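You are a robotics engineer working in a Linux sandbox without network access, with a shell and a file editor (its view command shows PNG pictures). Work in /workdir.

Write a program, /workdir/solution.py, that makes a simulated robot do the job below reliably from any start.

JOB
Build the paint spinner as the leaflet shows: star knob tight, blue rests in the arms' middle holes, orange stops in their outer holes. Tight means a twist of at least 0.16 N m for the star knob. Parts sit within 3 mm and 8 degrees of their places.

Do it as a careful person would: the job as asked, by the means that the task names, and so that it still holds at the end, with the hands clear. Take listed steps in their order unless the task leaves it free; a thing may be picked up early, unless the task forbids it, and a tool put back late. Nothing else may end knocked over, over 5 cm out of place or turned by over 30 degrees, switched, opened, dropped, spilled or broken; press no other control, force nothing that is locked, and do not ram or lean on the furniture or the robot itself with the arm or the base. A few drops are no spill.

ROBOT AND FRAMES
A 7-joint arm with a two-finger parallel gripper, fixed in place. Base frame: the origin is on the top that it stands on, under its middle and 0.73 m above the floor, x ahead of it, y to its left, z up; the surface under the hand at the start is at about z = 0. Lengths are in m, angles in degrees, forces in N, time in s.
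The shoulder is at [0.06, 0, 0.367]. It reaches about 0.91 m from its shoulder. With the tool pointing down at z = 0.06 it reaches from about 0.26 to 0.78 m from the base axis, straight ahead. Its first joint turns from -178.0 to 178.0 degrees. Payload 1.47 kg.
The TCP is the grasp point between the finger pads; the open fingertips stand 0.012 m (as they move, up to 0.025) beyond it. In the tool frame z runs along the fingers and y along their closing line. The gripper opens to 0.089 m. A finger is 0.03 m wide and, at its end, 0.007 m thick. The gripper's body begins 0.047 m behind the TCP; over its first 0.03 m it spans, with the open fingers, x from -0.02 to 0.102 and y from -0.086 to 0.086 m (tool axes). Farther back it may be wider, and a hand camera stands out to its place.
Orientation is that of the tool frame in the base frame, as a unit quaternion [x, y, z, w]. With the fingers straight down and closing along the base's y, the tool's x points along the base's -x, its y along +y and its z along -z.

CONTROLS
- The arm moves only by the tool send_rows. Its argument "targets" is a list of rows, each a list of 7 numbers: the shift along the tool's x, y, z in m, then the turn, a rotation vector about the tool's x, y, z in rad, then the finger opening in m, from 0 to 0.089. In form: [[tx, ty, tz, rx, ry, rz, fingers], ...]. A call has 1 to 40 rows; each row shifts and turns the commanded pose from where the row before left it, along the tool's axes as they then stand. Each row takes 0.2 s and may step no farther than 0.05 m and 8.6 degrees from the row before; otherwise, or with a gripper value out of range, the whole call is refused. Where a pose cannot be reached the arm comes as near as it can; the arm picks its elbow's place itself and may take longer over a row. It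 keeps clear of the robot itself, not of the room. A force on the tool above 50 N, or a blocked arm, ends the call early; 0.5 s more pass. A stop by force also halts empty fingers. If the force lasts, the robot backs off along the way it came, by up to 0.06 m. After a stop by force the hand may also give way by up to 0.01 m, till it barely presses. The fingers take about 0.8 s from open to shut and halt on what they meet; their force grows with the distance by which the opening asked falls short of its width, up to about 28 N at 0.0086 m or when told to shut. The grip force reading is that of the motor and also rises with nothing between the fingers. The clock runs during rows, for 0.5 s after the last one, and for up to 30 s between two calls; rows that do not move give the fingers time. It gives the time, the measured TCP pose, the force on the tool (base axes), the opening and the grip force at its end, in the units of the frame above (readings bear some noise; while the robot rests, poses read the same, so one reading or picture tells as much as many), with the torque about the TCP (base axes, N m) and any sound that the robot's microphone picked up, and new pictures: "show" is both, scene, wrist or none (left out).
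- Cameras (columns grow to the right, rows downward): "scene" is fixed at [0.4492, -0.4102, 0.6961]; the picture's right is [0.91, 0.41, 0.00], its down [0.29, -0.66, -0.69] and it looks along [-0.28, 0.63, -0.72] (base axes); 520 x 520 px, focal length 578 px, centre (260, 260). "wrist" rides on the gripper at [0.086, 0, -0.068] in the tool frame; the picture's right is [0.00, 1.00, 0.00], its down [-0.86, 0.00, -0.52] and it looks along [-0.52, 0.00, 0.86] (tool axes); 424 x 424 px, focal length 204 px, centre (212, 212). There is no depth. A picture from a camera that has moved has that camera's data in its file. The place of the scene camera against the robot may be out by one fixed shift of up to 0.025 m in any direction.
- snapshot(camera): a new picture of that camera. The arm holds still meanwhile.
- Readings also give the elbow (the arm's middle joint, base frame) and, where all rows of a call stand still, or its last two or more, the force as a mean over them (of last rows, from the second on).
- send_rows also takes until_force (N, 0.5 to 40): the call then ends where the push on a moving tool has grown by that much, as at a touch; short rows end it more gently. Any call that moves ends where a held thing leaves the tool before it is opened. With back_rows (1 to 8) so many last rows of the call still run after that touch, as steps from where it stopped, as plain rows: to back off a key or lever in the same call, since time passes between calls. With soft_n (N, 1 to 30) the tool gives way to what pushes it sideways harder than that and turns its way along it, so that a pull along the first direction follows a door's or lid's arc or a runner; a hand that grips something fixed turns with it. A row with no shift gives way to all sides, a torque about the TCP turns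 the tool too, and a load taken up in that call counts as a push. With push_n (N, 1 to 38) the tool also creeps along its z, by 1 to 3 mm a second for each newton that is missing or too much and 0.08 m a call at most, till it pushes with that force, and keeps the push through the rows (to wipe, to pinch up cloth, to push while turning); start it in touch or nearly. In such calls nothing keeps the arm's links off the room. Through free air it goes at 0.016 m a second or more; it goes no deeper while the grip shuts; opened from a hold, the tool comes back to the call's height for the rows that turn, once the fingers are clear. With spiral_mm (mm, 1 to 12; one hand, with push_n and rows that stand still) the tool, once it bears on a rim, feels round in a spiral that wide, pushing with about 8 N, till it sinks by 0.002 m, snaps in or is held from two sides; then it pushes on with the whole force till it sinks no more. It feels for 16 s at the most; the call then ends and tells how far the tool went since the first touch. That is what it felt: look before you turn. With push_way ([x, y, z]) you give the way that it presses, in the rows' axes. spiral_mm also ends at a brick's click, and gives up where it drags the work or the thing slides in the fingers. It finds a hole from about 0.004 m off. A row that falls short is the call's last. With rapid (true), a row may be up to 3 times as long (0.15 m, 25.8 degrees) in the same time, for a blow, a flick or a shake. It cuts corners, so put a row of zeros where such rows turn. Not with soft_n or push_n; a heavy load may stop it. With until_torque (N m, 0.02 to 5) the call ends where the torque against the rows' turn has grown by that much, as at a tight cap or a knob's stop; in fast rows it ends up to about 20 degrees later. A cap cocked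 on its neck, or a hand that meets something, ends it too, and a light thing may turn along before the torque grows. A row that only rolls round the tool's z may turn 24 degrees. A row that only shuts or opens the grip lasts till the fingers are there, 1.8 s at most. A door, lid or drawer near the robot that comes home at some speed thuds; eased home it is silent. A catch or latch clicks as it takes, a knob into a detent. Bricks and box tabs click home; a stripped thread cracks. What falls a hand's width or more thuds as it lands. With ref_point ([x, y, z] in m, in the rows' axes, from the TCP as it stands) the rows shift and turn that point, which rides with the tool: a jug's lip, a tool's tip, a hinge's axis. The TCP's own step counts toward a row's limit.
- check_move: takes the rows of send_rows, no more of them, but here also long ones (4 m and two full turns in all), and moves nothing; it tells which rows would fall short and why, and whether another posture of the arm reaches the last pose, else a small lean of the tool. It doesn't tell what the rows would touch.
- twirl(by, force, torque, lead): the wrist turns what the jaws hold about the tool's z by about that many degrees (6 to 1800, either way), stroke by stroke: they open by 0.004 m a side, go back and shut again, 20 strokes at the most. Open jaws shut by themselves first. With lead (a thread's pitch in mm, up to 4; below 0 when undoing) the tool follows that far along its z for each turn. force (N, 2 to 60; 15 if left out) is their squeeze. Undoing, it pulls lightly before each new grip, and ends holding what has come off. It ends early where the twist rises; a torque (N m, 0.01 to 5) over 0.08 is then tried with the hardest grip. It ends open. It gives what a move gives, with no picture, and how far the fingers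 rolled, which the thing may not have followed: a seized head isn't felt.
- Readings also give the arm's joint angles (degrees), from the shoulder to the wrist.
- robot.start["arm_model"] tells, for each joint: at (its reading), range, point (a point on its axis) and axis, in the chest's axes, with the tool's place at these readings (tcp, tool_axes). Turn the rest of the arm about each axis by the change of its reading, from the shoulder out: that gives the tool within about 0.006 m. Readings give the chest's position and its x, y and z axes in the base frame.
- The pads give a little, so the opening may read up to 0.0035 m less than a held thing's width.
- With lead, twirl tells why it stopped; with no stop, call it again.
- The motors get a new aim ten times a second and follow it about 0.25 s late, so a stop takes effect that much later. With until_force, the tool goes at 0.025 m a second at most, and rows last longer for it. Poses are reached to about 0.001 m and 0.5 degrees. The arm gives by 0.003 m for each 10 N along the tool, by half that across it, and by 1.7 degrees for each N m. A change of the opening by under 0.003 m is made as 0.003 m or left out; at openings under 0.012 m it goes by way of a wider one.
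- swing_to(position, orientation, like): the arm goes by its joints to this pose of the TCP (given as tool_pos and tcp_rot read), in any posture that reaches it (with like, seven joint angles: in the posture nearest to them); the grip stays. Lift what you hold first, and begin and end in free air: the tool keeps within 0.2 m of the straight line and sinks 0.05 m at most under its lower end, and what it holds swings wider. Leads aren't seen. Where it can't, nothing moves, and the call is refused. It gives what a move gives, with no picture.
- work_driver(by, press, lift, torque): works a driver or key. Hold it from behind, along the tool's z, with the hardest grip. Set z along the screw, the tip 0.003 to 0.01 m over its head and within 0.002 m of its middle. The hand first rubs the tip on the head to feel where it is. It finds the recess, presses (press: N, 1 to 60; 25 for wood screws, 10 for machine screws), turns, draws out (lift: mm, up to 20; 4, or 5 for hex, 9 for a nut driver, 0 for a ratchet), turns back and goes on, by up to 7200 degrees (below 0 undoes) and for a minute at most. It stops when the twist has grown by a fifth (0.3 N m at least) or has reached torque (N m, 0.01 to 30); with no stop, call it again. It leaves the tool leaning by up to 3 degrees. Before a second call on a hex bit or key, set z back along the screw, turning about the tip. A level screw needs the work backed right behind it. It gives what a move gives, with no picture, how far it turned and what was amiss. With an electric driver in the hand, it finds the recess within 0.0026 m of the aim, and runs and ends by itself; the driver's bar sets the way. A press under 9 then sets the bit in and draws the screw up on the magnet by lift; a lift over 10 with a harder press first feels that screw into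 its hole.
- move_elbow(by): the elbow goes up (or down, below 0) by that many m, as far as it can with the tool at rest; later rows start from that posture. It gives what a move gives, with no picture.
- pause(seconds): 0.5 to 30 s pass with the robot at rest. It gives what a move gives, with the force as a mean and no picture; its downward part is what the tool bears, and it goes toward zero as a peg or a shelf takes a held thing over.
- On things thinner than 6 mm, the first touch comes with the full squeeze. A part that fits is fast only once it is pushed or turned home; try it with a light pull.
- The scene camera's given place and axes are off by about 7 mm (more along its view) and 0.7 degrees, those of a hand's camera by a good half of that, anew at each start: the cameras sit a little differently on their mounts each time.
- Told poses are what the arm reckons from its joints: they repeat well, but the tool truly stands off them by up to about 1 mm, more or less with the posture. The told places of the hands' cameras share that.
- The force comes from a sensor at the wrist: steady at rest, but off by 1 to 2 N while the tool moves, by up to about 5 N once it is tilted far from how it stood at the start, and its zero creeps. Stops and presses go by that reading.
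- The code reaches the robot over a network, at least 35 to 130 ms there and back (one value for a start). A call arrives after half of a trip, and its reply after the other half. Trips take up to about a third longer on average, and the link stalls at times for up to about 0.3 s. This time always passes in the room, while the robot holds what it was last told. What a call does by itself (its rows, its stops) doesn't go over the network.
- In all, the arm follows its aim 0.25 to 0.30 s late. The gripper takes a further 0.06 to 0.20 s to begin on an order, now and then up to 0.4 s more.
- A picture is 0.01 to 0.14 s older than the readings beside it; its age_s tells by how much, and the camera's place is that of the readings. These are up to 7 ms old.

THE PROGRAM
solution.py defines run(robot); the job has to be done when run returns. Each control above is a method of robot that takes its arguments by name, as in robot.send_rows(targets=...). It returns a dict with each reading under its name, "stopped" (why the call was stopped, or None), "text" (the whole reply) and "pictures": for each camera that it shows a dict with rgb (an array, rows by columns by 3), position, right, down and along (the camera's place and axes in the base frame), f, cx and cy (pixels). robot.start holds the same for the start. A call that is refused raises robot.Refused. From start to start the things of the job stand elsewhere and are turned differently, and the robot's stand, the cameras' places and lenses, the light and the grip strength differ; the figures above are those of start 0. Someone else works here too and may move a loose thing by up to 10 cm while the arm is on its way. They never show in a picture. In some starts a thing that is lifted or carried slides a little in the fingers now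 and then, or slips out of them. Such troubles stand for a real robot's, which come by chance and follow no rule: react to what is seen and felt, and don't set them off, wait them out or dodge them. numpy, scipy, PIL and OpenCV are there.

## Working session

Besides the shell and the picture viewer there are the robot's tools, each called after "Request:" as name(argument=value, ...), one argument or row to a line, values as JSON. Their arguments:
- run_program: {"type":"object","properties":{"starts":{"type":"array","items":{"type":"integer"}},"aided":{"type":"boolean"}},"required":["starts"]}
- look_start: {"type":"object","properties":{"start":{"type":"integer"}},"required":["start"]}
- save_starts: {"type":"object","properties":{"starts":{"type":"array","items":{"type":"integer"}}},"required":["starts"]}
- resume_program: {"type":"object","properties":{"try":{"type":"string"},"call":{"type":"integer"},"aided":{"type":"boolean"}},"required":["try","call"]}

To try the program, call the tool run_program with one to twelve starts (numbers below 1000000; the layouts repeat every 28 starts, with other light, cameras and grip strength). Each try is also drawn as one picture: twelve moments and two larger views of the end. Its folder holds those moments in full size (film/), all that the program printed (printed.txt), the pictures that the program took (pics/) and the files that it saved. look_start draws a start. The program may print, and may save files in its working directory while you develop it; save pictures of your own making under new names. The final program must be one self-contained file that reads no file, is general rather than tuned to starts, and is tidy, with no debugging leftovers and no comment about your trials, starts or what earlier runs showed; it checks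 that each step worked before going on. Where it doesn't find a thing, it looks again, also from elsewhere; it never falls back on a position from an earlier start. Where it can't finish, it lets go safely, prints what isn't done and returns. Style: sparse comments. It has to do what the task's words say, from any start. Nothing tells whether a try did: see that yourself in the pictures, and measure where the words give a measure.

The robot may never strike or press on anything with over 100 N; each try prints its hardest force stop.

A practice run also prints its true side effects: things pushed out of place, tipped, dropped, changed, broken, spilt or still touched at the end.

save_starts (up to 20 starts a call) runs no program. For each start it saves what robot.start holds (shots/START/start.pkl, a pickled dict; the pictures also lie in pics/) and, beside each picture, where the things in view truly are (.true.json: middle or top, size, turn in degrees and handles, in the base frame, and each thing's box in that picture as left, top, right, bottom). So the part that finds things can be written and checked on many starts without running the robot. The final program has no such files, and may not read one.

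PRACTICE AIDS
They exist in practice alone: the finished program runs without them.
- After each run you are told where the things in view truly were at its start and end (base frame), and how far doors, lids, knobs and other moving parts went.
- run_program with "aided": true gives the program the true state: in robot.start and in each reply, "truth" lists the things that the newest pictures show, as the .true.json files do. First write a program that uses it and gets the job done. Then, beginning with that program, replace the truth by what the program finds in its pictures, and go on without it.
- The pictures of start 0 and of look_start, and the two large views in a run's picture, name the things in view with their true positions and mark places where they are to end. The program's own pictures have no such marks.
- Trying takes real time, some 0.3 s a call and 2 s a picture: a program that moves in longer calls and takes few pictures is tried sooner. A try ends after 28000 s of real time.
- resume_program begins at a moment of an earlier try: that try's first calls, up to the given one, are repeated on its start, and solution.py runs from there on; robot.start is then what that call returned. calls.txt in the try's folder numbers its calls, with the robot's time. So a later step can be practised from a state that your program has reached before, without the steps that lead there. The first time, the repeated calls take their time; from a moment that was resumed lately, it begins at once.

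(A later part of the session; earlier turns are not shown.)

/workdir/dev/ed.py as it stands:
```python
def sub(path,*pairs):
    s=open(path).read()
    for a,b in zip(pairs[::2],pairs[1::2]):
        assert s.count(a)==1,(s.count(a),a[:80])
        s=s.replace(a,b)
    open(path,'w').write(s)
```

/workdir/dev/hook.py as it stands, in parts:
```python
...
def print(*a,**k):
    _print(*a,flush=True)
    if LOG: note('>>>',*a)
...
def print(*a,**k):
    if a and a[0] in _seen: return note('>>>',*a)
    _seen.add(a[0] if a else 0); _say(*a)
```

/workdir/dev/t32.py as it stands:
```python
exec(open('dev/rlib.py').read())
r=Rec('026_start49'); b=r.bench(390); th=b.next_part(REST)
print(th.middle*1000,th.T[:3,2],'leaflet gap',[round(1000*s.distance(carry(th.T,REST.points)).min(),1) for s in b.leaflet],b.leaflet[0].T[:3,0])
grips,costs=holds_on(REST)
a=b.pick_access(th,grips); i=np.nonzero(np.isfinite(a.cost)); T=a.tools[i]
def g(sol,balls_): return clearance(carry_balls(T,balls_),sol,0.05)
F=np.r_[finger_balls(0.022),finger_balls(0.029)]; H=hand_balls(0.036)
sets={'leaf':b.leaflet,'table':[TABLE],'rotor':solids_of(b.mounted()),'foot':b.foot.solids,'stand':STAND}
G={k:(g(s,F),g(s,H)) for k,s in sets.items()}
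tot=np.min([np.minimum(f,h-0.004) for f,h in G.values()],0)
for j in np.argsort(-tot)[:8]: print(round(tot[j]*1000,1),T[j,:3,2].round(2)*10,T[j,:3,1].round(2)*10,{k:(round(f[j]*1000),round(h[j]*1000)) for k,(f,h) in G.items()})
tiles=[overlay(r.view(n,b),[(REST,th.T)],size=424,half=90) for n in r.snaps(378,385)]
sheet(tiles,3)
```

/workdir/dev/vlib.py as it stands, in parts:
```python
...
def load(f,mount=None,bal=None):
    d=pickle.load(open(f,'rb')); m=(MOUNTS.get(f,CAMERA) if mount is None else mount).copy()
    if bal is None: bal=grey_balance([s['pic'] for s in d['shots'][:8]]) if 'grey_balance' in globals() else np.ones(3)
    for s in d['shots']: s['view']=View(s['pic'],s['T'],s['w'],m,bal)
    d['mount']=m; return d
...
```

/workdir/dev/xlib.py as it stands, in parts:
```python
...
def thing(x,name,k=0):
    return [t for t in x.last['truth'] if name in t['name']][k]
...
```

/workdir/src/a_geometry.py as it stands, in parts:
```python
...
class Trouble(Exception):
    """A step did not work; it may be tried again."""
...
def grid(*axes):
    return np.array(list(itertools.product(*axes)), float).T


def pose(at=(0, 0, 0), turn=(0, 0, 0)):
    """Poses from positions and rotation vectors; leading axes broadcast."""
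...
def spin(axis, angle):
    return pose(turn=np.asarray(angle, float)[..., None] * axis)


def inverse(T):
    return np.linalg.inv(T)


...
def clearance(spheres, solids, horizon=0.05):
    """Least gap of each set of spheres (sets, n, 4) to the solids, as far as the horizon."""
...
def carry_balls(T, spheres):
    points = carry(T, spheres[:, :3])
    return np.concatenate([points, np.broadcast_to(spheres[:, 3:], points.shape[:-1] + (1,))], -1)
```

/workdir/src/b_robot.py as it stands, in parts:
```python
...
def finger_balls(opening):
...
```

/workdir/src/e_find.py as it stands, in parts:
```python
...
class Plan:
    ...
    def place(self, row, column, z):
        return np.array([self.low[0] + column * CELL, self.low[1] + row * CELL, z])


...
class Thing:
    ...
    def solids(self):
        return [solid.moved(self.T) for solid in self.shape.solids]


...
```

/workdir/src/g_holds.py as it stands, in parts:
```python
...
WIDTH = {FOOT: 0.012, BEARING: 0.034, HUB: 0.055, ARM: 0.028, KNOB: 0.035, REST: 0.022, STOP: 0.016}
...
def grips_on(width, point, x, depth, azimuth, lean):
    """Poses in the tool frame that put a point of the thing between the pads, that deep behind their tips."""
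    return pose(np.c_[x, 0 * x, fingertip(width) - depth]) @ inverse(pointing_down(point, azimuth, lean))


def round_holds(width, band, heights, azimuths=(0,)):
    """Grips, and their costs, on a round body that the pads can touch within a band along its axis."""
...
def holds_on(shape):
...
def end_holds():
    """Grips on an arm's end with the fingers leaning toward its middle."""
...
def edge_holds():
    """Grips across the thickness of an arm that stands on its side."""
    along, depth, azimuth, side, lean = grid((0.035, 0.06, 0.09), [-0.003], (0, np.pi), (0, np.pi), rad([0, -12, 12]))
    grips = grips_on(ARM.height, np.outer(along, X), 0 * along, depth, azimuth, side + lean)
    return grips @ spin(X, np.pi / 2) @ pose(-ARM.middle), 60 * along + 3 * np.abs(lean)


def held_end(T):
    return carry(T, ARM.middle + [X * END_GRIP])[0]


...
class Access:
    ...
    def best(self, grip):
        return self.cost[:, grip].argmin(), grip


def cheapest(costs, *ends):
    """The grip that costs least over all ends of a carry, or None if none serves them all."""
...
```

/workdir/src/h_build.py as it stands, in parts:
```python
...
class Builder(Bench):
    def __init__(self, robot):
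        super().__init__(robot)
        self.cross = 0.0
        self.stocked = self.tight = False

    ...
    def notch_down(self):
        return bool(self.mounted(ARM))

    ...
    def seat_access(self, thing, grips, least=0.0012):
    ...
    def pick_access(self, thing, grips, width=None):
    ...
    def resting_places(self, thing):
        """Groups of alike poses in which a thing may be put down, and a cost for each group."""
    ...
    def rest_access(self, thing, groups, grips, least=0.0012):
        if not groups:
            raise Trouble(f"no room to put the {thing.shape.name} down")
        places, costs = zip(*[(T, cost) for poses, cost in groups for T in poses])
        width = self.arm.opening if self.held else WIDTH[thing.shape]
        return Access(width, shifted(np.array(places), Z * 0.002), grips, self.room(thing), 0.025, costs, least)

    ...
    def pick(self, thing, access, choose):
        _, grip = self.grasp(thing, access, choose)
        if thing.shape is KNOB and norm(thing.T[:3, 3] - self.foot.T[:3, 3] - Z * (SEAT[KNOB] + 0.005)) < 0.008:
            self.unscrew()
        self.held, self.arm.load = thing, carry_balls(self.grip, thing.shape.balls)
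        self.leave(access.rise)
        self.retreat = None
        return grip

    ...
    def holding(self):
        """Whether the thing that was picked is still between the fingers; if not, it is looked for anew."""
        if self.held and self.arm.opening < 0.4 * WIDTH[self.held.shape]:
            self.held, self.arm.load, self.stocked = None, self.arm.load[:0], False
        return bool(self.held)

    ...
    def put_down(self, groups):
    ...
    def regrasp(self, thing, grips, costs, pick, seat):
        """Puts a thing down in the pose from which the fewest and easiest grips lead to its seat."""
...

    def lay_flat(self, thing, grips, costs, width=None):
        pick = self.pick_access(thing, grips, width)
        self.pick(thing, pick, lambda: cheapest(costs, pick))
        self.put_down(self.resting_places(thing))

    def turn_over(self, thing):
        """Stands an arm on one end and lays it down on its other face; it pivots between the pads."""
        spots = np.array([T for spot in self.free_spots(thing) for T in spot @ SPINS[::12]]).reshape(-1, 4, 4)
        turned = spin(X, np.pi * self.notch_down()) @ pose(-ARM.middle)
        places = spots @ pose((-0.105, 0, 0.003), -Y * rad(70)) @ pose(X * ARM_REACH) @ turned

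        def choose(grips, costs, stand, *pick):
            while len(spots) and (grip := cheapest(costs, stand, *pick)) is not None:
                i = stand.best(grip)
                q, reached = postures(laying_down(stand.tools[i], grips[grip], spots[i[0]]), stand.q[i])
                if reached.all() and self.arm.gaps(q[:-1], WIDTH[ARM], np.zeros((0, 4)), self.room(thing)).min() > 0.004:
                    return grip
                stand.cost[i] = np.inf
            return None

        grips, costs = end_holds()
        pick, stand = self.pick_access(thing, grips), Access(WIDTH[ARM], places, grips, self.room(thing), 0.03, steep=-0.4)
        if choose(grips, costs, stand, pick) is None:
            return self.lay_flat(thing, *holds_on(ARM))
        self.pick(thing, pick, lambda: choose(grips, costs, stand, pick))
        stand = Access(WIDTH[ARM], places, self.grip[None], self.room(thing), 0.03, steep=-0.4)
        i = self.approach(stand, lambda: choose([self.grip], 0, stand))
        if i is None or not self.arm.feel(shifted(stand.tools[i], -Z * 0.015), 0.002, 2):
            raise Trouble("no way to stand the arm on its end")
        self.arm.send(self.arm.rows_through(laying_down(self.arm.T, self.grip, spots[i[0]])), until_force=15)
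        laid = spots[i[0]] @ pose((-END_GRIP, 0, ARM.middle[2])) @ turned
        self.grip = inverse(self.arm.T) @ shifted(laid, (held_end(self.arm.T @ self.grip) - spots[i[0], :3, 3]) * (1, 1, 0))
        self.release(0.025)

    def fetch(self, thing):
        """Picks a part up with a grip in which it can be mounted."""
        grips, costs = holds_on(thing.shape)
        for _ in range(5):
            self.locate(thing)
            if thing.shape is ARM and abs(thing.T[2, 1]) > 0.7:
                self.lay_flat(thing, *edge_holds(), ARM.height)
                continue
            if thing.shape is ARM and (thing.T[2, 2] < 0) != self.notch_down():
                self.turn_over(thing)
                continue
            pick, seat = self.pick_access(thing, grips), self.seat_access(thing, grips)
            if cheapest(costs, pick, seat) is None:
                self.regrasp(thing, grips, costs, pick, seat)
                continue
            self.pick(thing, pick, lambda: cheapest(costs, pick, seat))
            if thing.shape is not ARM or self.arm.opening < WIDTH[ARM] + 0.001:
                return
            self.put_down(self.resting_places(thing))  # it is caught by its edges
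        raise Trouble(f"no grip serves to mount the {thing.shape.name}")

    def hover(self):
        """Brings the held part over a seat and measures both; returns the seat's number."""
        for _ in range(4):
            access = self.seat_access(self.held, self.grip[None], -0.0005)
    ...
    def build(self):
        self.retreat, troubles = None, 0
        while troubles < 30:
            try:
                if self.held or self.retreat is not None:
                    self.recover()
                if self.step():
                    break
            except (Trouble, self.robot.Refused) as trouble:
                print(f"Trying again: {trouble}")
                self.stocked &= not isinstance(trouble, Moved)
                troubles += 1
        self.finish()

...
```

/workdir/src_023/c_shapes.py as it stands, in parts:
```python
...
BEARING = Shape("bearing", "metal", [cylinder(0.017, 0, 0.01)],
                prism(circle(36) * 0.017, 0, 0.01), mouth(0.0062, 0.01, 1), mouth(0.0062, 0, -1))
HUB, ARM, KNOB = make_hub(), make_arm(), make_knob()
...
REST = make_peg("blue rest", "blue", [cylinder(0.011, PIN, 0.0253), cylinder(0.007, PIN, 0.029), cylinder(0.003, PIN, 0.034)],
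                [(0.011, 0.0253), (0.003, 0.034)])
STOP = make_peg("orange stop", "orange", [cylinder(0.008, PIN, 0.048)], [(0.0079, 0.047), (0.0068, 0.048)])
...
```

View /workdir/pics/m.png

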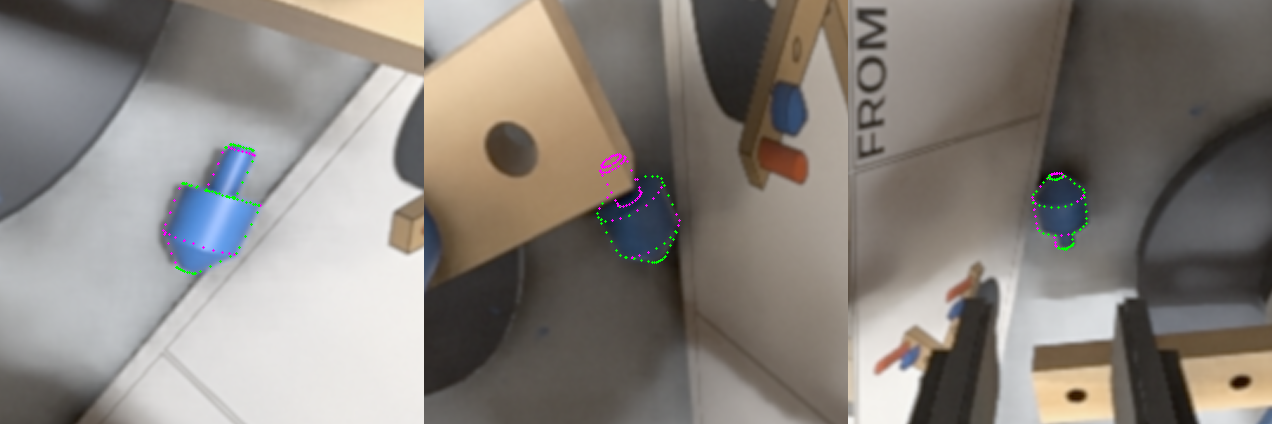

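```bash
cd /workdir; python3 - <<'E'
exec(open('dev/ed.py').read())
sub('src/g_holds.py','''def held_end(T):''','''def spare_holds(shape):
    """Further grips, with their costs and width, that serve only to get a thing out of a corner."""
    if shape is ARM:
        return [(*holds_on(ARM), WIDTH[ARM]), (*end_holds(), WIDTH[ARM]), (*edge_holds(), ARM.height)]
    if shape is BEARING:
        return []
    x, depth, azimuth = grid((0, -0.005, 0.005, -0.01, 0.01), (0.003, 0.006), (np.pi / 2, -np.pi / 2))
    end_to_end = grips_on(shape.height, 0 * Z, x, depth, azimuth, 0.0) @ spin(Y, np.pi / 2) @ pose(-shape.middle)
    holds = [(end_to_end, 40 * np.abs(x) - 100 * depth + 1, shape.height)]
    if shape is not HUB:
        width = 2 * shape.solids[0].half[0]
        grips, costs = round_holds(width, (0.001, 0.011), (0.004, 0.007))
        clear = clearance(carry_balls(inverse(grips), finger_balls(width)), shape.solids[1:]) > 0.001
        holds.append((grips[clear], costs[clear], width))
    return holds


def held_end(T):''')
sub('src/h_build.py','''    def lay_flat(self, thing, grips, costs, width=None):
        pick = self.pick_access(thing, grips, width)
        self.pick(thing, pick, lambda: cheapest(costs, pick))
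        self.put_down(self.resting_places(thing))
''','''    def bring_out(self, thing):
        """Takes a thing by any grip that has room, and puts it down in a free place."""
        holds = spare_holds(thing.shape)
        for grips, costs, width in holds[::-1] if thing.tries % 2 == 0 else holds:
            pick = self.pick_access(thing, grips, width)
            if cheapest(costs, pick) is not None:
                self.pick(thing, pick, lambda: cheapest(costs, pick))
                return self.put_down(self.resting_places(thing))
        raise Trouble(f"no way to take the {thing.shape.name}")
''','''            return self.lay_flat(thing, *holds_on(ARM))''','''            return self.bring_out(thing)''',
'''            if thing.shape is ARM and abs(thing.T[2, 1]) > 0.7:
                self.lay_flat(thing, *edge_holds(), ARM.height)
                continue
            if thing.shape is ARM and (thing.T[2, 2] < 0) != self.notch_down():
                self.turn_over(thing)
                continue
            pick, seat = self.pick_access(thing, grips), self.seat_access(thing, grips)
            if cheapest(costs, pick, seat) is None:
                self.regrasp(thing, grips, costs, pick, seat)
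                continue
            self.pick(thing, pick, lambda: cheapest(costs, pick, seat))
            if thing.shape is not ARM or self.arm.opening < WIDTH[ARM] + 0.001:
                return
            self.put_down(self.resting_places(thing))  # it is caught by its edges
''','''            pick, seat = self.pick_access(thing, grips), self.seat_access(thing, grips)
            if cheapest(costs, pick) is None:
                self.bring_out(thing)
            elif thing.shape is ARM and (thing.T[2, 2] < 0) != self.notch_down():
                self.turn_over(thing)
            elif cheapest(costs, pick, seat) is None:
                self.regrasp(thing, grips, costs, pick, seat)
            else:
                self.pick(thing, pick, lambda: cheapest(costs, pick, seat))
                if thing.shape is not ARM or self.arm.opening < WIDTH[ARM] + 0.001:
                    return
                self.put_down(self.resting_places(thing))  # it is caught by its edges
''','''self.arm.opening < 0.4 * WIDTH[self.held.shape]:''','''self.arm.opening < 0.4 * self.width:''',
'''        self.held, self.arm.load = thing, carry_balls(self.grip, thing.shape.balls)
''','''        self.held, self.width, self.arm.load = thing, access.width, carry_balls(self.grip, thing.shape.balls)
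''','''        width = self.arm.opening if self.held else WIDTH[thing.shape]
''','''        width = self.width if self.held else WIDTH[thing.shape]
''','''        self.cross = 0.0
''','''        self.cross, self.width, self.retreat = 0.0, 0.0, None
''','''        self.retreat, troubles = None, 0
''','''        troubles = 0
''')
sub('src/h_build.py','''        holds = spare_holds(thing.shape)
        for grips, costs, width in holds[::-1] if thing.tries % 2 == 0 else holds:
''','''        for grips, costs, width in spare_holds(thing.shape):
''')
E
cat >> dev/t32.py <<'E'
for sh in (REST,STOP,KNOB,HUB,ARM): print(sh.name,[(len(g),w) for g,c,w in spare_holds(sh)])
for grips,costs,w in spare_holds(REST):
    a=b.pick_access(th,grips,w); g=cheapest(costs,a); print(w,g, g is not None and (a.tools[a.best(g)].round(2)*10, a.cost[a.best(g)]))
    if g is not None:
        b.held,b.width=th,w; ra=b.rest_access(th,b.resting_places(th),grips[[g]],-0.001); print(cheapest(0,ra),ra.tools[ra.best(0)].round(2)*10); b.held=None
E
export OMP_NUM_THREADS=1 OPENBLAS_NUM_THREADS=1; python3 dev/t32.py | tail -n +10;  python3 - <<'E'
import pickle
print(sorted(pickle.load(open('/workdir/runs/026_start49/rec.pkl','rb'))['states']))
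E
```

```text
blue rest [(20, np.float64(0.034)), (59, np.float64(0.008))]
orange stop [(20, np.float64(0.048)), (74, np.float64(0.008))]
star knob [(20, np.float64(0.0243)), (62, np.float64(0.021))]
hub [(20, np.float64(0.031))]
arm [(240, 0.028), (120, 0.028), (36, np.float64(0.014000000000000004))]
0.034 None False
0.008 None False
[0, 104, 137, 168, 201, 241, 260, 289, 317, 347, 376, 384, 391, 398, 405, 412, 419, 426, 433, 440, 447, 454, 461, 468, 475, 482, 489, 496, 503, 510, 517, 524, 531, 538, 545, 552, 559, 566]
```

```bash
cd /workdir; ls; wc -l src/*.py; cat dev/mk.sh; cat dev/t32.py
```

```text
dev
pics
runs
shots
solution.py
src
src_023
start0
   151 src/a_geometry.py
   243 src/b_robot.py
   115 src/c_shapes.py
   185 src/d_match.py
   296 src/e_find.py
   248 src/f_bench.py
   168 src/g_holds.py
   586 src/h_build.py
  1992 total
#!/bin/bash
# dev build: mk.sh [extra python line]
cd /workdir; cat src/*.py dev/hook.py > solution.py; echo "$1" >> solution.py; python3 -c "import ast;ast.parse(open('solution.py').read())"
exec(open('dev/rlib.py').read())
r=Rec('026_start49'); b=r.bench(390); th=b.next_part(REST)
print(th.middle*1000,th.T[:3,2],'leaflet gap',[round(1000*s.distance(carry(th.T,REST.points)).min(),1) for s in b.leaflet],b.leaflet[0].T[:3,0])
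grips,costs=holds_on(REST)
a=b.pick_access(th,grips); i=np.nonzero(np.isfinite(a.cost)); T=a.tools[i]
def g(sol,balls_): return clearance(carry_balls(T,balls_),sol,0.05)
F=np.r_[finger_balls(0.022),finger_balls(0.029)]; H=hand_balls(0.036)
sets={'leaf':b.leaflet,'table':[TABLE],'rotor':solids_of(b.mounted()),'foot':b.foot.solids,'stand':STAND}
G={k:(g(s,F),g(s,H)) for k,s in sets.items()}
tot=np.min([np.minimum(f,h-0.004) for f,h in G.values()],0)
for j in np.argsort(-tot)[:8]: print(round(tot[j]*1000,1),T[j,:3,2].round(2)*10,T[j,:3,1].round(2)*10,{k:(round(f[j]*1000),round(h[j]*1000)) for k,(f,h) in G.items()})
tiles=[overlay(r.view(n,b),[(REST,th.T)],size=424,half=90) for n in r.snaps(378,385)]
sheet(tiles,3)
for sh in (REST,STOP,KNOB,HUB,ARM): print(sh.name,[(len(g),w) for g,c,w in spare_holds(sh)])
for grips,costs,w in spare_holds(REST):
    a=b.pick_access(th,grips,w); g=cheapest(costs,a); print(w,g, g is not None and (a.tools[a.best(g)].round(2)*10, a.cost[a.best(g)]))
    if g is not None:
        b.held,b.width=th,w; ra=b.rest_access(th,b.resting_places(th),grips[[g]],-0.001); print(cheapest(0,ra),ra.tools[ra.best(0)].round(2)*10); b.held=None
```

```bash
cd /workdir; cat src/g_holds.py
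```

```text
# ---------------------------------------------------------------- choosing how to hold a thing

WIDTH = {FOOT: 0.012, BEARING: 0.034, HUB: 0.055, ARM: 0.028, KNOB: 0.035, REST: 0.022, STOP: 0.016}
BANDS = {BEARING: (0, 0.01), HUB: (0, 0.022), KNOB: (0.013, 0.022), REST: (PIN, 0.0253), STOP: (PIN, 0.047)}
BITES = {BEARING: (0.005,), HUB: (0.011,), KNOB: (0.0175,), REST: (0.018, 0.022), STOP: (0.027, 0.038)}
ARM_REACH, END_GRIP = 0.125, 0.1
SPINS = spin(Z, rad(np.arange(0, 360, 15)))


def grips_on(width, point, x, depth, azimuth, lean):
    """Poses in the tool frame that put a point of the thing between the pads, that deep behind their tips."""
    return pose(np.c_[x, 0 * x, fingertip(width) - depth]) @ inverse(pointing_down(point, azimuth, lean))


def round_holds(width, band, heights, azimuths=(0,)):
    """Grips, and their costs, on a round body that the pads can touch within a band along its axis."""
    height, x, depth, azimuth, lean = grid(heights, (0, -0.005, 0.005, -0.01, 0.01), (0.0005, 0.003, 0.007),
                                           azimuths, rad(np.arange(-180, 180, 15)))
    grips = grips_on(width, np.outer(height, Z), x, depth, azimuth, lean)
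    axis = carry(grips, np.outer(np.linspace(*band, 40), Z))
    behind = fingertip(width) - axis[..., 2]
    inset = np.minimum(0.0155 - np.abs(axis[..., 0]), behind) * (behind < 0.022)
    length, inset = (inset > 0.0005).mean(1) * np.ptp(band), inset.max(1)
    firm = (length > 0.004) & (inset > 0.0035)
    return grips[firm], 0.01 / length[firm] + 0.008 / inset[firm] + 40 * np.abs(x[firm])


def holds_on(shape):
    if shape is ARM:
        along, depth, azimuth, side, lean = grid((0.045, 0.06, 0.08, 0.105), (0.0045, 0.002, -0.0005), (0, np.pi), (0, np.pi),
                                                 rad([0, -8, 8, -16, 16]))
        grips = grips_on(WIDTH[ARM], np.outer(along, X) + shape.middle, 0 * along, depth, azimuth, side + lean)
        return grips, 60 * (along - 0.045) + 200 * (0.0045 - depth) + 3 * np.abs(lean) + 1.5 * (grips[:, 0, 3] < 0)
    return round_holds(WIDTH[shape], BANDS[shape], BITES[shape], rad(np.arange(0, 90, 15)) if shape is HUB else (0,))


def end_holds():
    """Grips on an arm's end with the fingers leaning toward its middle."""
    x, depth, azimuth, side, lean = grid((0, 0.005, 0.01), (0.003, 0.006), (0, np.pi), (0, np.pi), rad([0, 15, 30, 45, 60]))
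    way = np.cos(azimuth) * np.cos(side)
    point = np.outer(np.cos(side), Z * 0.002) + X * END_GRIP + ARM.middle
    grips = grips_on(WIDTH[ARM], point, x * way, depth, azimuth, side - lean * way)
    return grips, 60 * x + 100 * (0.006 - depth) + 3 * np.cos(lean)


def edge_holds():
    """Grips across the thickness of an arm that stands on its side."""
    along, depth, azimuth, side, lean = grid((0.035, 0.06, 0.09), [-0.003], (0, np.pi), (0, np.pi), rad([0, -12, 12]))
    grips = grips_on(ARM.height, np.outer(along, X), 0 * along, depth, azimuth, side + lean)
    return grips @ spin(X, np.pi / 2) @ pose(-ARM.middle), 60 * along + 3 * np.abs(lean)


def spare_holds(shape):
    """Further grips, with their costs and width, that serve only to get a thing out of a corner."""
    if shape is ARM:
        return [(*holds_on(ARM), WIDTH[ARM]), (*end_holds(), WIDTH[ARM]), (*edge_holds(), ARM.height)]
    if shape is BEARING:
        return []
    x, depth, azimuth = grid((0, -0.005, 0.005, -0.01, 0.01), (0.003, 0.006), (np.pi / 2, -np.pi / 2))
    end_to_end = grips_on(shape.height, 0 * Z, x, depth, azimuth, 0.0) @ spin(Y, np.pi / 2) @ pose(-shape.middle)
    holds = [(end_to_end, 40 * np.abs(x) - 100 * depth + 1, shape.height)]
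    if shape is not HUB:
        width = 2 * shape.solids[0].half[0]
        grips, costs = round_holds(width, (0.001, 0.011), (0.004, 0.007))
        clear = clearance(carry_balls(inverse(grips), finger_balls(width)), shape.solids[1:]) > 0.001
        holds.append((grips[clear], costs[clear], width))
    return holds


def held_end(T):
    return carry(T, ARM.middle + [X * END_GRIP])[0]


def laying_down(tool, grip, spot):
    """Tool poses that swing a standing arm down about its lower end, along the spot's x."""
    pivot = held_end(tool @ grip)
    height = pivot[2] - spot[2, 3]
    radius = max(height, END_GRIP + ARM_REACH - 0.003)
    angles = np.linspace(np.arccos(height / radius), np.arccos(0.012 / radius), 15)
    arc = radius * (np.outer(np.sin(angles), spot[:3, 0]) + np.outer(np.cos(angles), Z))
    upright = unit(np.cross(tool[:3, 2], -Z)) * np.arccos(-tool[2, 2])
    return (pose(pivot + arc - arc[0], np.outer(np.linspace(0, 1, len(arc)), upright)) @ shifted(tool, -pivot))[1:]


def alike(shape, T):
    """The poses in which a thing looks the same to the fingers."""
    if shape in (ARM, HUB):
        return T @ SPINS[::len(SPINS) // shape.turns]
    across = carry(inverse(T), np.array([Z, 0 * Z]))
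    poses = T @ spin(Z, bearing_of(across[0] - across[1]) * (abs(T[2, 2]) < 0.99)) @ SPINS
    return np.r_[poses, poses @ pose(2 * shape.middle, X * np.pi)] if shape is BEARING else poses


def way_out(tools, rise):
    """The hand leaves a place straight up by the rise, and then up and back."""
    lifted = shifted(tools, np.multiply.outer(rise, Z))
    return lifted, shifted(lifted, 0.04 * unit(Z - tools[..., :3, 2]))


class Access:
    """The cost of having the hand on a thing, for each of its places and each grip."""

    def __init__(self, width, places, grips, solids, rise, costs=0.0, least=0.0012, steep=0.2):
        self.width, self.places, self.rise, self.least = width, places, rise, least
        self.solids = STAND + [TABLE] + solids
        self.tools = places[:, None] @ inverse(grips)
        down, aslant = -self.tools[..., 2, 2], np.abs(self.tools[..., 2, 1])
        self.cost = np.where((down > steep) & (aslant < 0.6), np.reshape(costs, (-1, 1)) + 3 * (1 - down) + 2 * aslant, np.inf)
        self.checked = np.zeros(len(grips), bool)
        self.opening, self.q = np.full(self.cost.shape, width + 0.007), np.zeros(self.cost.shape + (7,))

    def gaps(self, tools, spheres):
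        return clearance(carry_balls(tools, spheres), self.solids, 0.02)

    def check(self, batch):
        """Adds, for some of the grips, what the room and the arm's reach make them cost."""
        self.checked[batch] = True
        narrow, wide = self.width + 0.007, self.width + 0.014
        whole_hand = np.r_[finger_balls(wide), hand_balls(wide)]

        def live():
            place, grip = np.nonzero(np.isfinite(self.cost[:, batch]))
            return place, batch[grip]

        for spheres, share, least, ample in ((np.r_[finger_balls(self.width), finger_balls(narrow)], 0, self.least, 0.003),
                                             (hand_balls(wide), 0, 0.005, 0.02),
                                             (np.r_[finger_balls(narrow), hand_balls(wide)], 0.4, self.least, 0.004),
                                             (whole_hand, 1, self.least, 0.005)):
            i = live()
            gap = self.gaps(shifted(self.tools[i], share * self.rise * Z), spheres)
            self.cost[i] += np.where(gap < least, np.inf, 2 * ramp(gap, ample, least) ** 2)
        i = live()
        if not len(i[0]):
            return
        tools = self.tools[i]
        roomy = np.minimum(self.gaps(tools, finger_balls(wide)), self.gaps(shifted(tools, 0.4 * self.rise * Z), finger_balls(wide))) \
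            > np.minimum(0.002, self.gaps(tools, finger_balls(narrow)) - 0.0003)
        self.opening[i] = np.where(roomy, wide, narrow)
        lifted, away = way_out(tools, self.rise)
        q, fine = postures(tools)
        cost = strain(q) + 1.5 * ~roomy
        fine &= clearance(link_balls(q)[:, 3:], self.solids) > 0.008
        for T in (lifted, away):
            q, reached = postures(T, q)
            fine &= reached
        fine &= (self.gaps(away, whole_hand) > 0.006) & (clearance(link_balls(q)[:, 3:], self.solids) > 0.008)
        self.cost[i] += np.where(fine, cost + strain(q), np.inf)
        self.q[i] = q

    def best(self, grip):
        return self.cost[:, grip].argmin(), grip


def cheapest(costs, *ends):
    """The grip that costs least over all ends of a carry, or None if none serves them all."""
    def totals():
        return costs + sum(end.cost.min(0) + ~end.checked for end in ends)

    while np.isfinite(totals().min()):
        unchecked = ~np.all([end.checked for end in ends], 0)
        order = np.argsort(totals())
        if not unchecked[order[0]]:
            return order[0]
        batch = order[unchecked[order]][:16]
        for end in ends:
            end.check(batch[np.isfinite(totals()[batch]) & ~end.checked[batch]])
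    return None
```

```bash
cd /workdir; sed -n 1,300p src/h_build.py
```

```text
# ---------------------------------------------------------------- building

ORDER = (BEARING, HUB, ARM, KNOB, REST, STOP)
PEG_HOLE = {REST: HOLES[1], STOP: HOLES[2]}
ARM_TOP, SEATED = 0.072, 0.0022


def entry_of(shape):
    """The height of a part's underside where it meets the stud or its hole."""
    return ARM_TOP if shape in PEG_HOLE else STUD_TOP


def holes_in(arm, shape):
    """The poses of a peg in the two holes that an arm has for it."""
    up = arm.T if arm.T[2, 2] > 0 else arm.T @ pose(2 * ARM.middle, X * np.pi)
    return up @ SPINS[::12] @ pose((PEG_HOLE[shape], 0, ARM.height - PIN))


class Builder(Bench):
    def __init__(self, robot):
        super().__init__(robot)
        self.cross, self.width, self.retreat = 0.0, 0.0, None
        self.stocked = self.tight = False

    def due(self):
        return next((shape for shape in ORDER if len(self.mounted(shape)) < STOCK[shape]), None)

    def notch_down(self):
        return bool(self.mounted(ARM))

    def seats(self, shape):
        """The poses in which the next part of a shape may be mounted, what it then rides on, and a cost for each."""
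        centre = self.foot.T[:3, 3] + Z * SEAT[shape]
        if shape in PEG_HOLE:
            poses, bases = [], []
            for arm in self.mounted(ARM):
                for T in holes_in(arm, shape):
                    hole = T[:3, 3] + PIN * T[:3, 2]
                    if all(norm((peg.middle - hole)[:2]) > 0.012 for peg in self.mounted(shape)):
                        poses += list(pose((*hole[:2], centre[2]), Z * bearing_of(T[:3, 0])) @ SPINS[::2])
                        bases += [arm] * len(SPINS[::2])
            return np.array(poses), bases, np.resize(np.abs(SPINS[::2, 1, 0]), len(poses))
        if shape is ARM:
            hub, first = self.mounted(HUB)[0], self.mounted(ARM)
            poses = pose(centre, Z * bearing_of((first or [hub])[0].T[:3, 0])) @ SPINS[::6]
            poses = poses[1::2] @ pose(2 * ARM.middle, X * np.pi) if first else poses
            return poses, [hub] * len(poses), np.zeros(len(poses))
        poses = pose(centre, Z * self.cross) @ SPINS[::6 if shape is HUB else 1]
        return poses, [self.foot] * len(poses), np.zeros(len(poses))

    def seat_access(self, thing, grips, least=0.0012):
        shape = thing.shape
        places, _, costs = self.seats(shape)
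        slack = 0.002 if shape in PEG_HOLE else 0
        rise = entry_of(shape) + 0.025 - SEAT[shape] - slack
        access = Access(WIDTH[shape], shifted(places, Z * slack), grips, self.room(thing), rise, costs, least)
        access.cost += 10 * ramp(-access.tools[..., 2, 0], 0.5, 0.9)
        if shape is KNOB:
            access.cost[:, (grips[:, 2, 2] > -np.cos(rad(5))) | (np.abs(grips[:, 0, 3]) > 0.0035)] = np.inf
        return access

    def on_spinner(self, thing):
        points = carry(thing.T, thing.shape.points)
        return any(solid.distance(points).min() < 0.004 for solid in solids_of(self.mounted(), thing) + self.foot.solids[2:])

    def pick_access(self, thing, grips, width=None):
        rise = max(0.02, self.on_spinner(thing) * (entry_of(thing.shape) + 0.012 - thing.middle[2] + thing.shape.middle[2]))
        places, costs = alike(thing.shape, thing.T), 0
        if thing.shape is ARM:  # the closing fingers roll it into line
            rolls = np.repeat(rad([0, 8, -8, 16, -16]), 2)
            places = np.tile(places, (5, 1, 1)) @ pose(ARM.middle, np.outer(rolls, X)) @ pose(-ARM.middle)
            costs = 5 * np.abs(rolls)
        return Access(width or WIDTH[thing.shape], places, grips, self.room(thing), rise, costs)

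    def free_spots(self, thing):
        """A few roomy, level places among the things that stand on the table, or on the parts board."""
        long, boards = thing.shape is ARM, self.all(PARTS_BOARD)
        along, steps = np.linspace(-0.105, 0.105, 8) if long else [0], np.arange(-40, 41) * 0.016
        x, y, yaw = grid(steps, steps, rad(np.arange(0, 180, 15) if long else [0]))
        centre = (boards or [self.foot])[0].T
        spots = pose(centre[:3, 3] * (1, 1, 0), Z * bearing_of(centre[:3, 0])) @ pose(np.c_[x, y, 0 * x], np.outer(yaw, Z))
        ground = [carry(t.T, t.shape.points) for t in self.things if t.shape in GROUNDED]
        ground += [[solid.T[:3, 3]] for solid in STAND[1:2] + self.leaflet[:1]]
        for side in ConvexHull(np.concatenate(ground)[:, :2]).equations:
            spots = spots[spots[:, :2, 3] @ side[:2] + np.abs(spots[:, :2, 0] @ side[:2]) * along[-1] + side[2] < -0.025]
        lines = carry(spots, np.outer(along, X))
        gaps = np.min([solid.distance(lines + Z * z).min(1) for solid in STAND + self.room(thing, *boards) for z in (0.01, 0.06)], 0)
        for board in solids_of(boards):
            beyond = (np.abs(board.local(lines)) - board.half)[..., :2].max(-1)
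            on_it = beyond.max(1) < 0
            spots[on_it, 2, 3] = PARTS_BOARD.height
            gaps = np.minimum(gaps, np.where(on_it, 0.025 - beyond.max(1), beyond.min(1)))
        merit = np.minimum(gaps, 0.09) - 0.25 * np.abs(norm(spots[:, :3, 3] - SHOULDER) - 0.45) - (gaps < 0.033)
        chosen = []
        while len(chosen) < (12 if long else 3) and merit.max(initial=-1) > -0.5:
            chosen.append(spots[merit.argmax()])
            merit[norm(lines - lines[merit.argmax()]).max(1) < (0.035 if long else 0.09)] = -1
        return chosen

    def resting_places(self, thing):
        """Groups of alike poses in which a thing may be put down, and a cost for each group."""
        shape = thing.shape
        ways = [(np.eye(4), 3 * (shape in PEG_HOLE))]
        if shape is ARM:  # held across its thickness, it is let go leaning and falls flat
            ways = [(spin(X, rad(side + lean)), 4 * (bool(side) != self.notch_down())) for side in (0, 180) for lean in (0, 55, -55)]
        elif shape is not BEARING:
            ways += [(turn @ spin(Y, rad(tilt)), 0) for turn in SPINS[::3] for tilt in ((75, 100) if shape is KNOB else (90,))]
        groups = []
        for spot, (way, cost) in itertools.product(self.free_spots(thing), ways):
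            T = way @ pose(-shape.middle)
            poses = alike(shape, spot @ shifted(T, -Z * carry(T, shape.points)[:, 2].min()))
            groups.append((poses[::1 if shape in (HUB, ARM) else 2 if way[2, 2] > 0.5 else 12], cost))
        return groups

    def rest_access(self, thing, groups, grips, least=0.0012):
        if not groups:
            raise Trouble(f"no room to put the {thing.shape.name} down")
        places, costs = zip(*[(T, cost) for poses, cost in groups for T in poses])
        width = self.width if self.held else WIDTH[thing.shape]
        return Access(width, shifted(np.array(places), Z * 0.002), grips, self.room(thing), 0.025, costs, least)

    def approach(self, access, choose):
        """Travels to the start of the cheapest way in that the arm can follow; returns its (place, grip)."""
        for _ in range(8):
            grip = choose()
            if grip is None:
                break
            i = access.best(grip)
            if not self.held:
                self.arm.fingers(access.opening[i])
            if self.arm.travel(access.q[i]) and self.arm.can_follow([way_out(access.tools[i], access.rise)[0], access.tools[i]]):
                return i
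            access.cost[norm(access.q - access.q[i]) < 0.15] = np.inf
        return None

    def leave(self, rise):
        lifted, away = way_out(self.arm.T, rise)
        self.arm.go(lifted, 0.008)
        self.arm.go(away)

    def grasp(self, thing, access, choose):
        """Closes the fingers on a thing; returns the chosen (place, grip)."""
        i = self.approach(access, choose)
        if i is None:
            raise Trouble(f"no way to take the {thing.shape.name}")
        before = thing.T
        self.confirm(thing)
        change = thing.T @ inverse(before)
        tool = change @ access.tools[i]
        self.retreat = way_out(tool, access.rise)[0]
        if self.arm.feel(self.retreat, 0.005, 8) or self.arm.feel(shifted(tool, Z * 0.004), 0.004, 6):
            raise Trouble(f"the fingers met something on their way to the {thing.shape.name}")
        self.arm.settle(shifted(tool, Z * 0.004), 0.0006)
        if self.arm.feel(tool, 0.002, 5):
            self.arm.line(shifted(self.arm.T, Z * 0.001))
        self.arm.fingers(0)
        if abs(self.arm.opening - access.width) > 0.0045:
            self.arm.fingers(access.opening[i])
            raise Trouble(f"the fingers missed the {thing.shape.name}")
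        drift = (inverse(self.arm.T) @ tool)[:3, 3] * (1, 0, 1)
        self.grip = pose(drift) @ inverse(access.tools[i]) @ access.places[i[0]]
        return i

    def pick(self, thing, access, choose):
        _, grip = self.grasp(thing, access, choose)
        if thing.shape is KNOB and norm(thing.T[:3, 3] - self.foot.T[:3, 3] - Z * (SEAT[KNOB] + 0.005)) < 0.008:
            self.unscrew()
        self.held, self.width, self.arm.load = thing, access.width, carry_balls(self.grip, thing.shape.balls)
        self.leave(access.rise)
        self.retreat = None
        return grip

    def release(self, rise):
        thing, self.held = self.held, None
        thing.T, self.arm.load = self.arm.T @ self.grip, self.arm.load[:0]
        self.arm.fingers(max(self.arm.order, self.arm.opening + 0.008, WIDTH[thing.shape] + 0.008))
        self.leave(rise)
        self.retreat = None

    def holding(self):
        """Whether the thing that was picked is still between the fingers; if not, it is looked for anew."""
        if self.held and self.arm.opening < 0.4 * self.width:
            self.held, self.arm.load, self.stocked = None, self.arm.load[:0], False
        return bool(self.held)

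    def measure_grip(self, view):
        """Fits the held thing's pose in the hand, allowing for its having slid or swung."""
        if not self.holding():
            raise Moved("the part slipped out of the fingers")
        shape, blockers, tool = self.held.shape, self.blockers(self.held), view.tool
        pad = pose(Z * (fingertip(self.arm.opening) - 0.006))
        turns = rad([0, 15, 30, 45] if shape is KNOB else [0])
        x, z, pitch, turn = grid((0, -0.005, 0.005), (0, -0.004, 0.004, 0.009), rad([0, -8, 8, -18, 18, -32, 32]), turns)
        slipped = tool @ pad @ pose(np.c_[x, 0 * x, z], np.outer(pitch, Y)) @ inverse(pad) @ self.grip @ spin(Z, turn)
        spread = (0.004, 0.04, 0.004) if shape is ARM else (0.03, 0.04, 0.04)
        poses = refine(shape, slipped, [view], blockers, stiffness((0.0015, 0.0008, 0.0012), spread, tool), (5, 4, 3, 2, 2))
        scores = judge(shape, poses, [view], blockers)[0]
        best = np.argmax(scores - 0.08 * np.any([x, z, pitch], 0))
        if scores[best] > 0.18:
            self.grip, self.held.T = inverse(tool) @ poses[best], poses[best]
            self.arm.load = carry_balls(self.grip, shape.balls)

    def put_down(self, groups):
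        thing = self.held
        access = self.rest_access(thing, groups, self.grip[None], -0.001)
        i = self.approach(access, lambda: cheapest(0, access))
        if i is None:
            raise Trouble(f"no way to put the {thing.shape.name} down")
        self.retreat = way_out(access.tools[i], access.rise)[0]
        if not self.arm.feel(self.retreat, 0.005, 4) and not self.arm.feel(shifted(access.tools[i], Z * 0.005), 0.003, 3):
            self.arm.feel(shifted(access.tools[i], -Z * 0.006), 0.001, 2)
        self.release(access.rise)

    def regrasp(self, thing, grips, costs, pick, seat):
        """Puts a thing down in the pose from which the fewest and easiest grips lead to its seat."""
        groups = self.resting_places(thing)
        rest = self.rest_access(thing, groups, grips)
        for end in (pick, seat, rest):
            end.check(np.flatnonzero(~end.checked))
        ends = np.cumsum([len(poses) for poses, _ in groups])
        there = np.array([cost.min(0) for cost in np.split(rest.cost, ends[:-1])])
        onward = (there + costs + seat.cost.min(0)).min(1)
        for _ in range(2):
            onward = np.minimum(onward, 5 + (there + costs + (there + onward[:, None]).min(0)).min(1))
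        options = there + onward[:, None]
        grip = self.pick(thing, pick, lambda: cheapest(costs + options.min(0), pick))
        self.measure_grip(self.view())
        self.put_down([(poses, cost) for (poses, _), cost in zip(groups, options[:, grip]) if np.isfinite(cost)])

    def bring_out(self, thing):
        """Takes a thing by any grip that has room, and puts it down in a free place."""
        for grips, costs, width in spare_holds(thing.shape):
            pick = self.pick_access(thing, grips, width)
            if cheapest(costs, pick) is not None:
                self.pick(thing, pick, lambda: cheapest(costs, pick))
                return self.put_down(self.resting_places(thing))
        raise Trouble(f"no way to take the {thing.shape.name}")

    def turn_over(self, thing):
        """Stands an arm on one end and lays it down on its other face; it pivots between the pads."""
        spots = np.array([T for spot in self.free_spots(thing) for T in spot @ SPINS[::12]]).reshape(-1, 4, 4)
        turned = spin(X, np.pi * self.notch_down()) @ pose(-ARM.middle)
        places = spots @ pose((-0.105, 0, 0.003), -Y * rad(70)) @ pose(X * ARM_REACH) @ turned

        def choose(grips, costs, stand, *pick):
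            while len(spots) and (grip := cheapest(costs, stand, *pick)) is not None:
                i = stand.best(grip)
                q, reached = postures(laying_down(stand.tools[i], grips[grip], spots[i[0]]), stand.q[i])
                if reached.all() and self.arm.gaps(q[:-1], WIDTH[ARM], np.zeros((0, 4)), self.room(thing)).min() > 0.004:
                    return grip
                stand.cost[i] = np.inf
            return None

        grips, costs = end_holds()
        pick, stand = self.pick_access(thing, grips), Access(WIDTH[ARM], places, grips, self.room(thing), 0.03, steep=-0.4)
        if choose(grips, costs, stand, pick) is None:
            return self.bring_out(thing)
        self.pick(thing, pick, lambda: choose(grips, costs, stand, pick))
        stand = Access(WIDTH[ARM], places, self.grip[None], self.room(thing), 0.03, steep=-0.4)
        i = self.approach(stand, lambda: choose([self.grip], 0, stand))
        if i is None or not self.arm.feel(shifted(stand.tools[i], -Z * 0.015), 0.002, 2):
            raise Trouble("no way to stand the arm on its end")
        self.arm.send(self.arm.rows_through(laying_down(self.arm.T, self.grip, spots[i[0]])), until_force=15)
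        laid = spots[i[0]] @ pose((-END_GRIP, 0, ARM.middle[2])) @ turned
        self.grip = inverse(self.arm.T) @ shifted(laid, (held_end(self.arm.T @ self.grip) - spots[i[0], :3, 3]) * (1, 1, 0))
        self.release(0.025)

    def fetch(self, thing):
        """Picks a part up with a grip in which it can be mounted."""
        grips, costs = holds_on(thing.shape)
        for _ in range(5):
            self.locate(thing)
            pick, seat = self.pick_access(thing, grips), self.seat_access(thing, grips)
            if cheapest(costs, pick) is None:
                self.bring_out(thing)
            elif thing.shape is ARM and (thing.T[2, 2] < 0) != self.notch_down():
                self.turn_over(thing)
            elif cheapest(costs, pick, seat) is None:
                self.regrasp(thing, grips, costs, pick, seat)
            else:
                self.pick(thing, pick, lambda: cheapest(costs, pick, seat))
                if thing.shape is not ARM or self.arm.opening < WIDTH[ARM] + 0.001:
                    return
                self.put_down(self.resting_places(thing))  # it is caught by its edges
        raise Trouble(f"no grip serves to mount the {thing.shape.name}")

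    def hover(self):
        """Brings the held part over a seat and measures both; returns the seat's number."""
        for _ in range(4):
            access = self.seat_access(self.held, self.grip[None], -0.0005)
            i = self.approach(access, lambda: cheapest(0, access))
            if i is None:
                break
            self.retreat = None
            if not self.arm.feel(way_out(access.tools[i], access.rise)[0], 0.005, 5):
                view, before = self.view(), self.seats(self.held.shape)[0][i[0]]
                self.measure_grip(view)
                if self.follow_spinner([view], 0.0015):
                    tool = self.seats(self.held.shape)[0][i[0]] @ inverse(self.grip)
                    if self.arm.miss(shifted(tool, Z * access.rise)) < 0.009:
```

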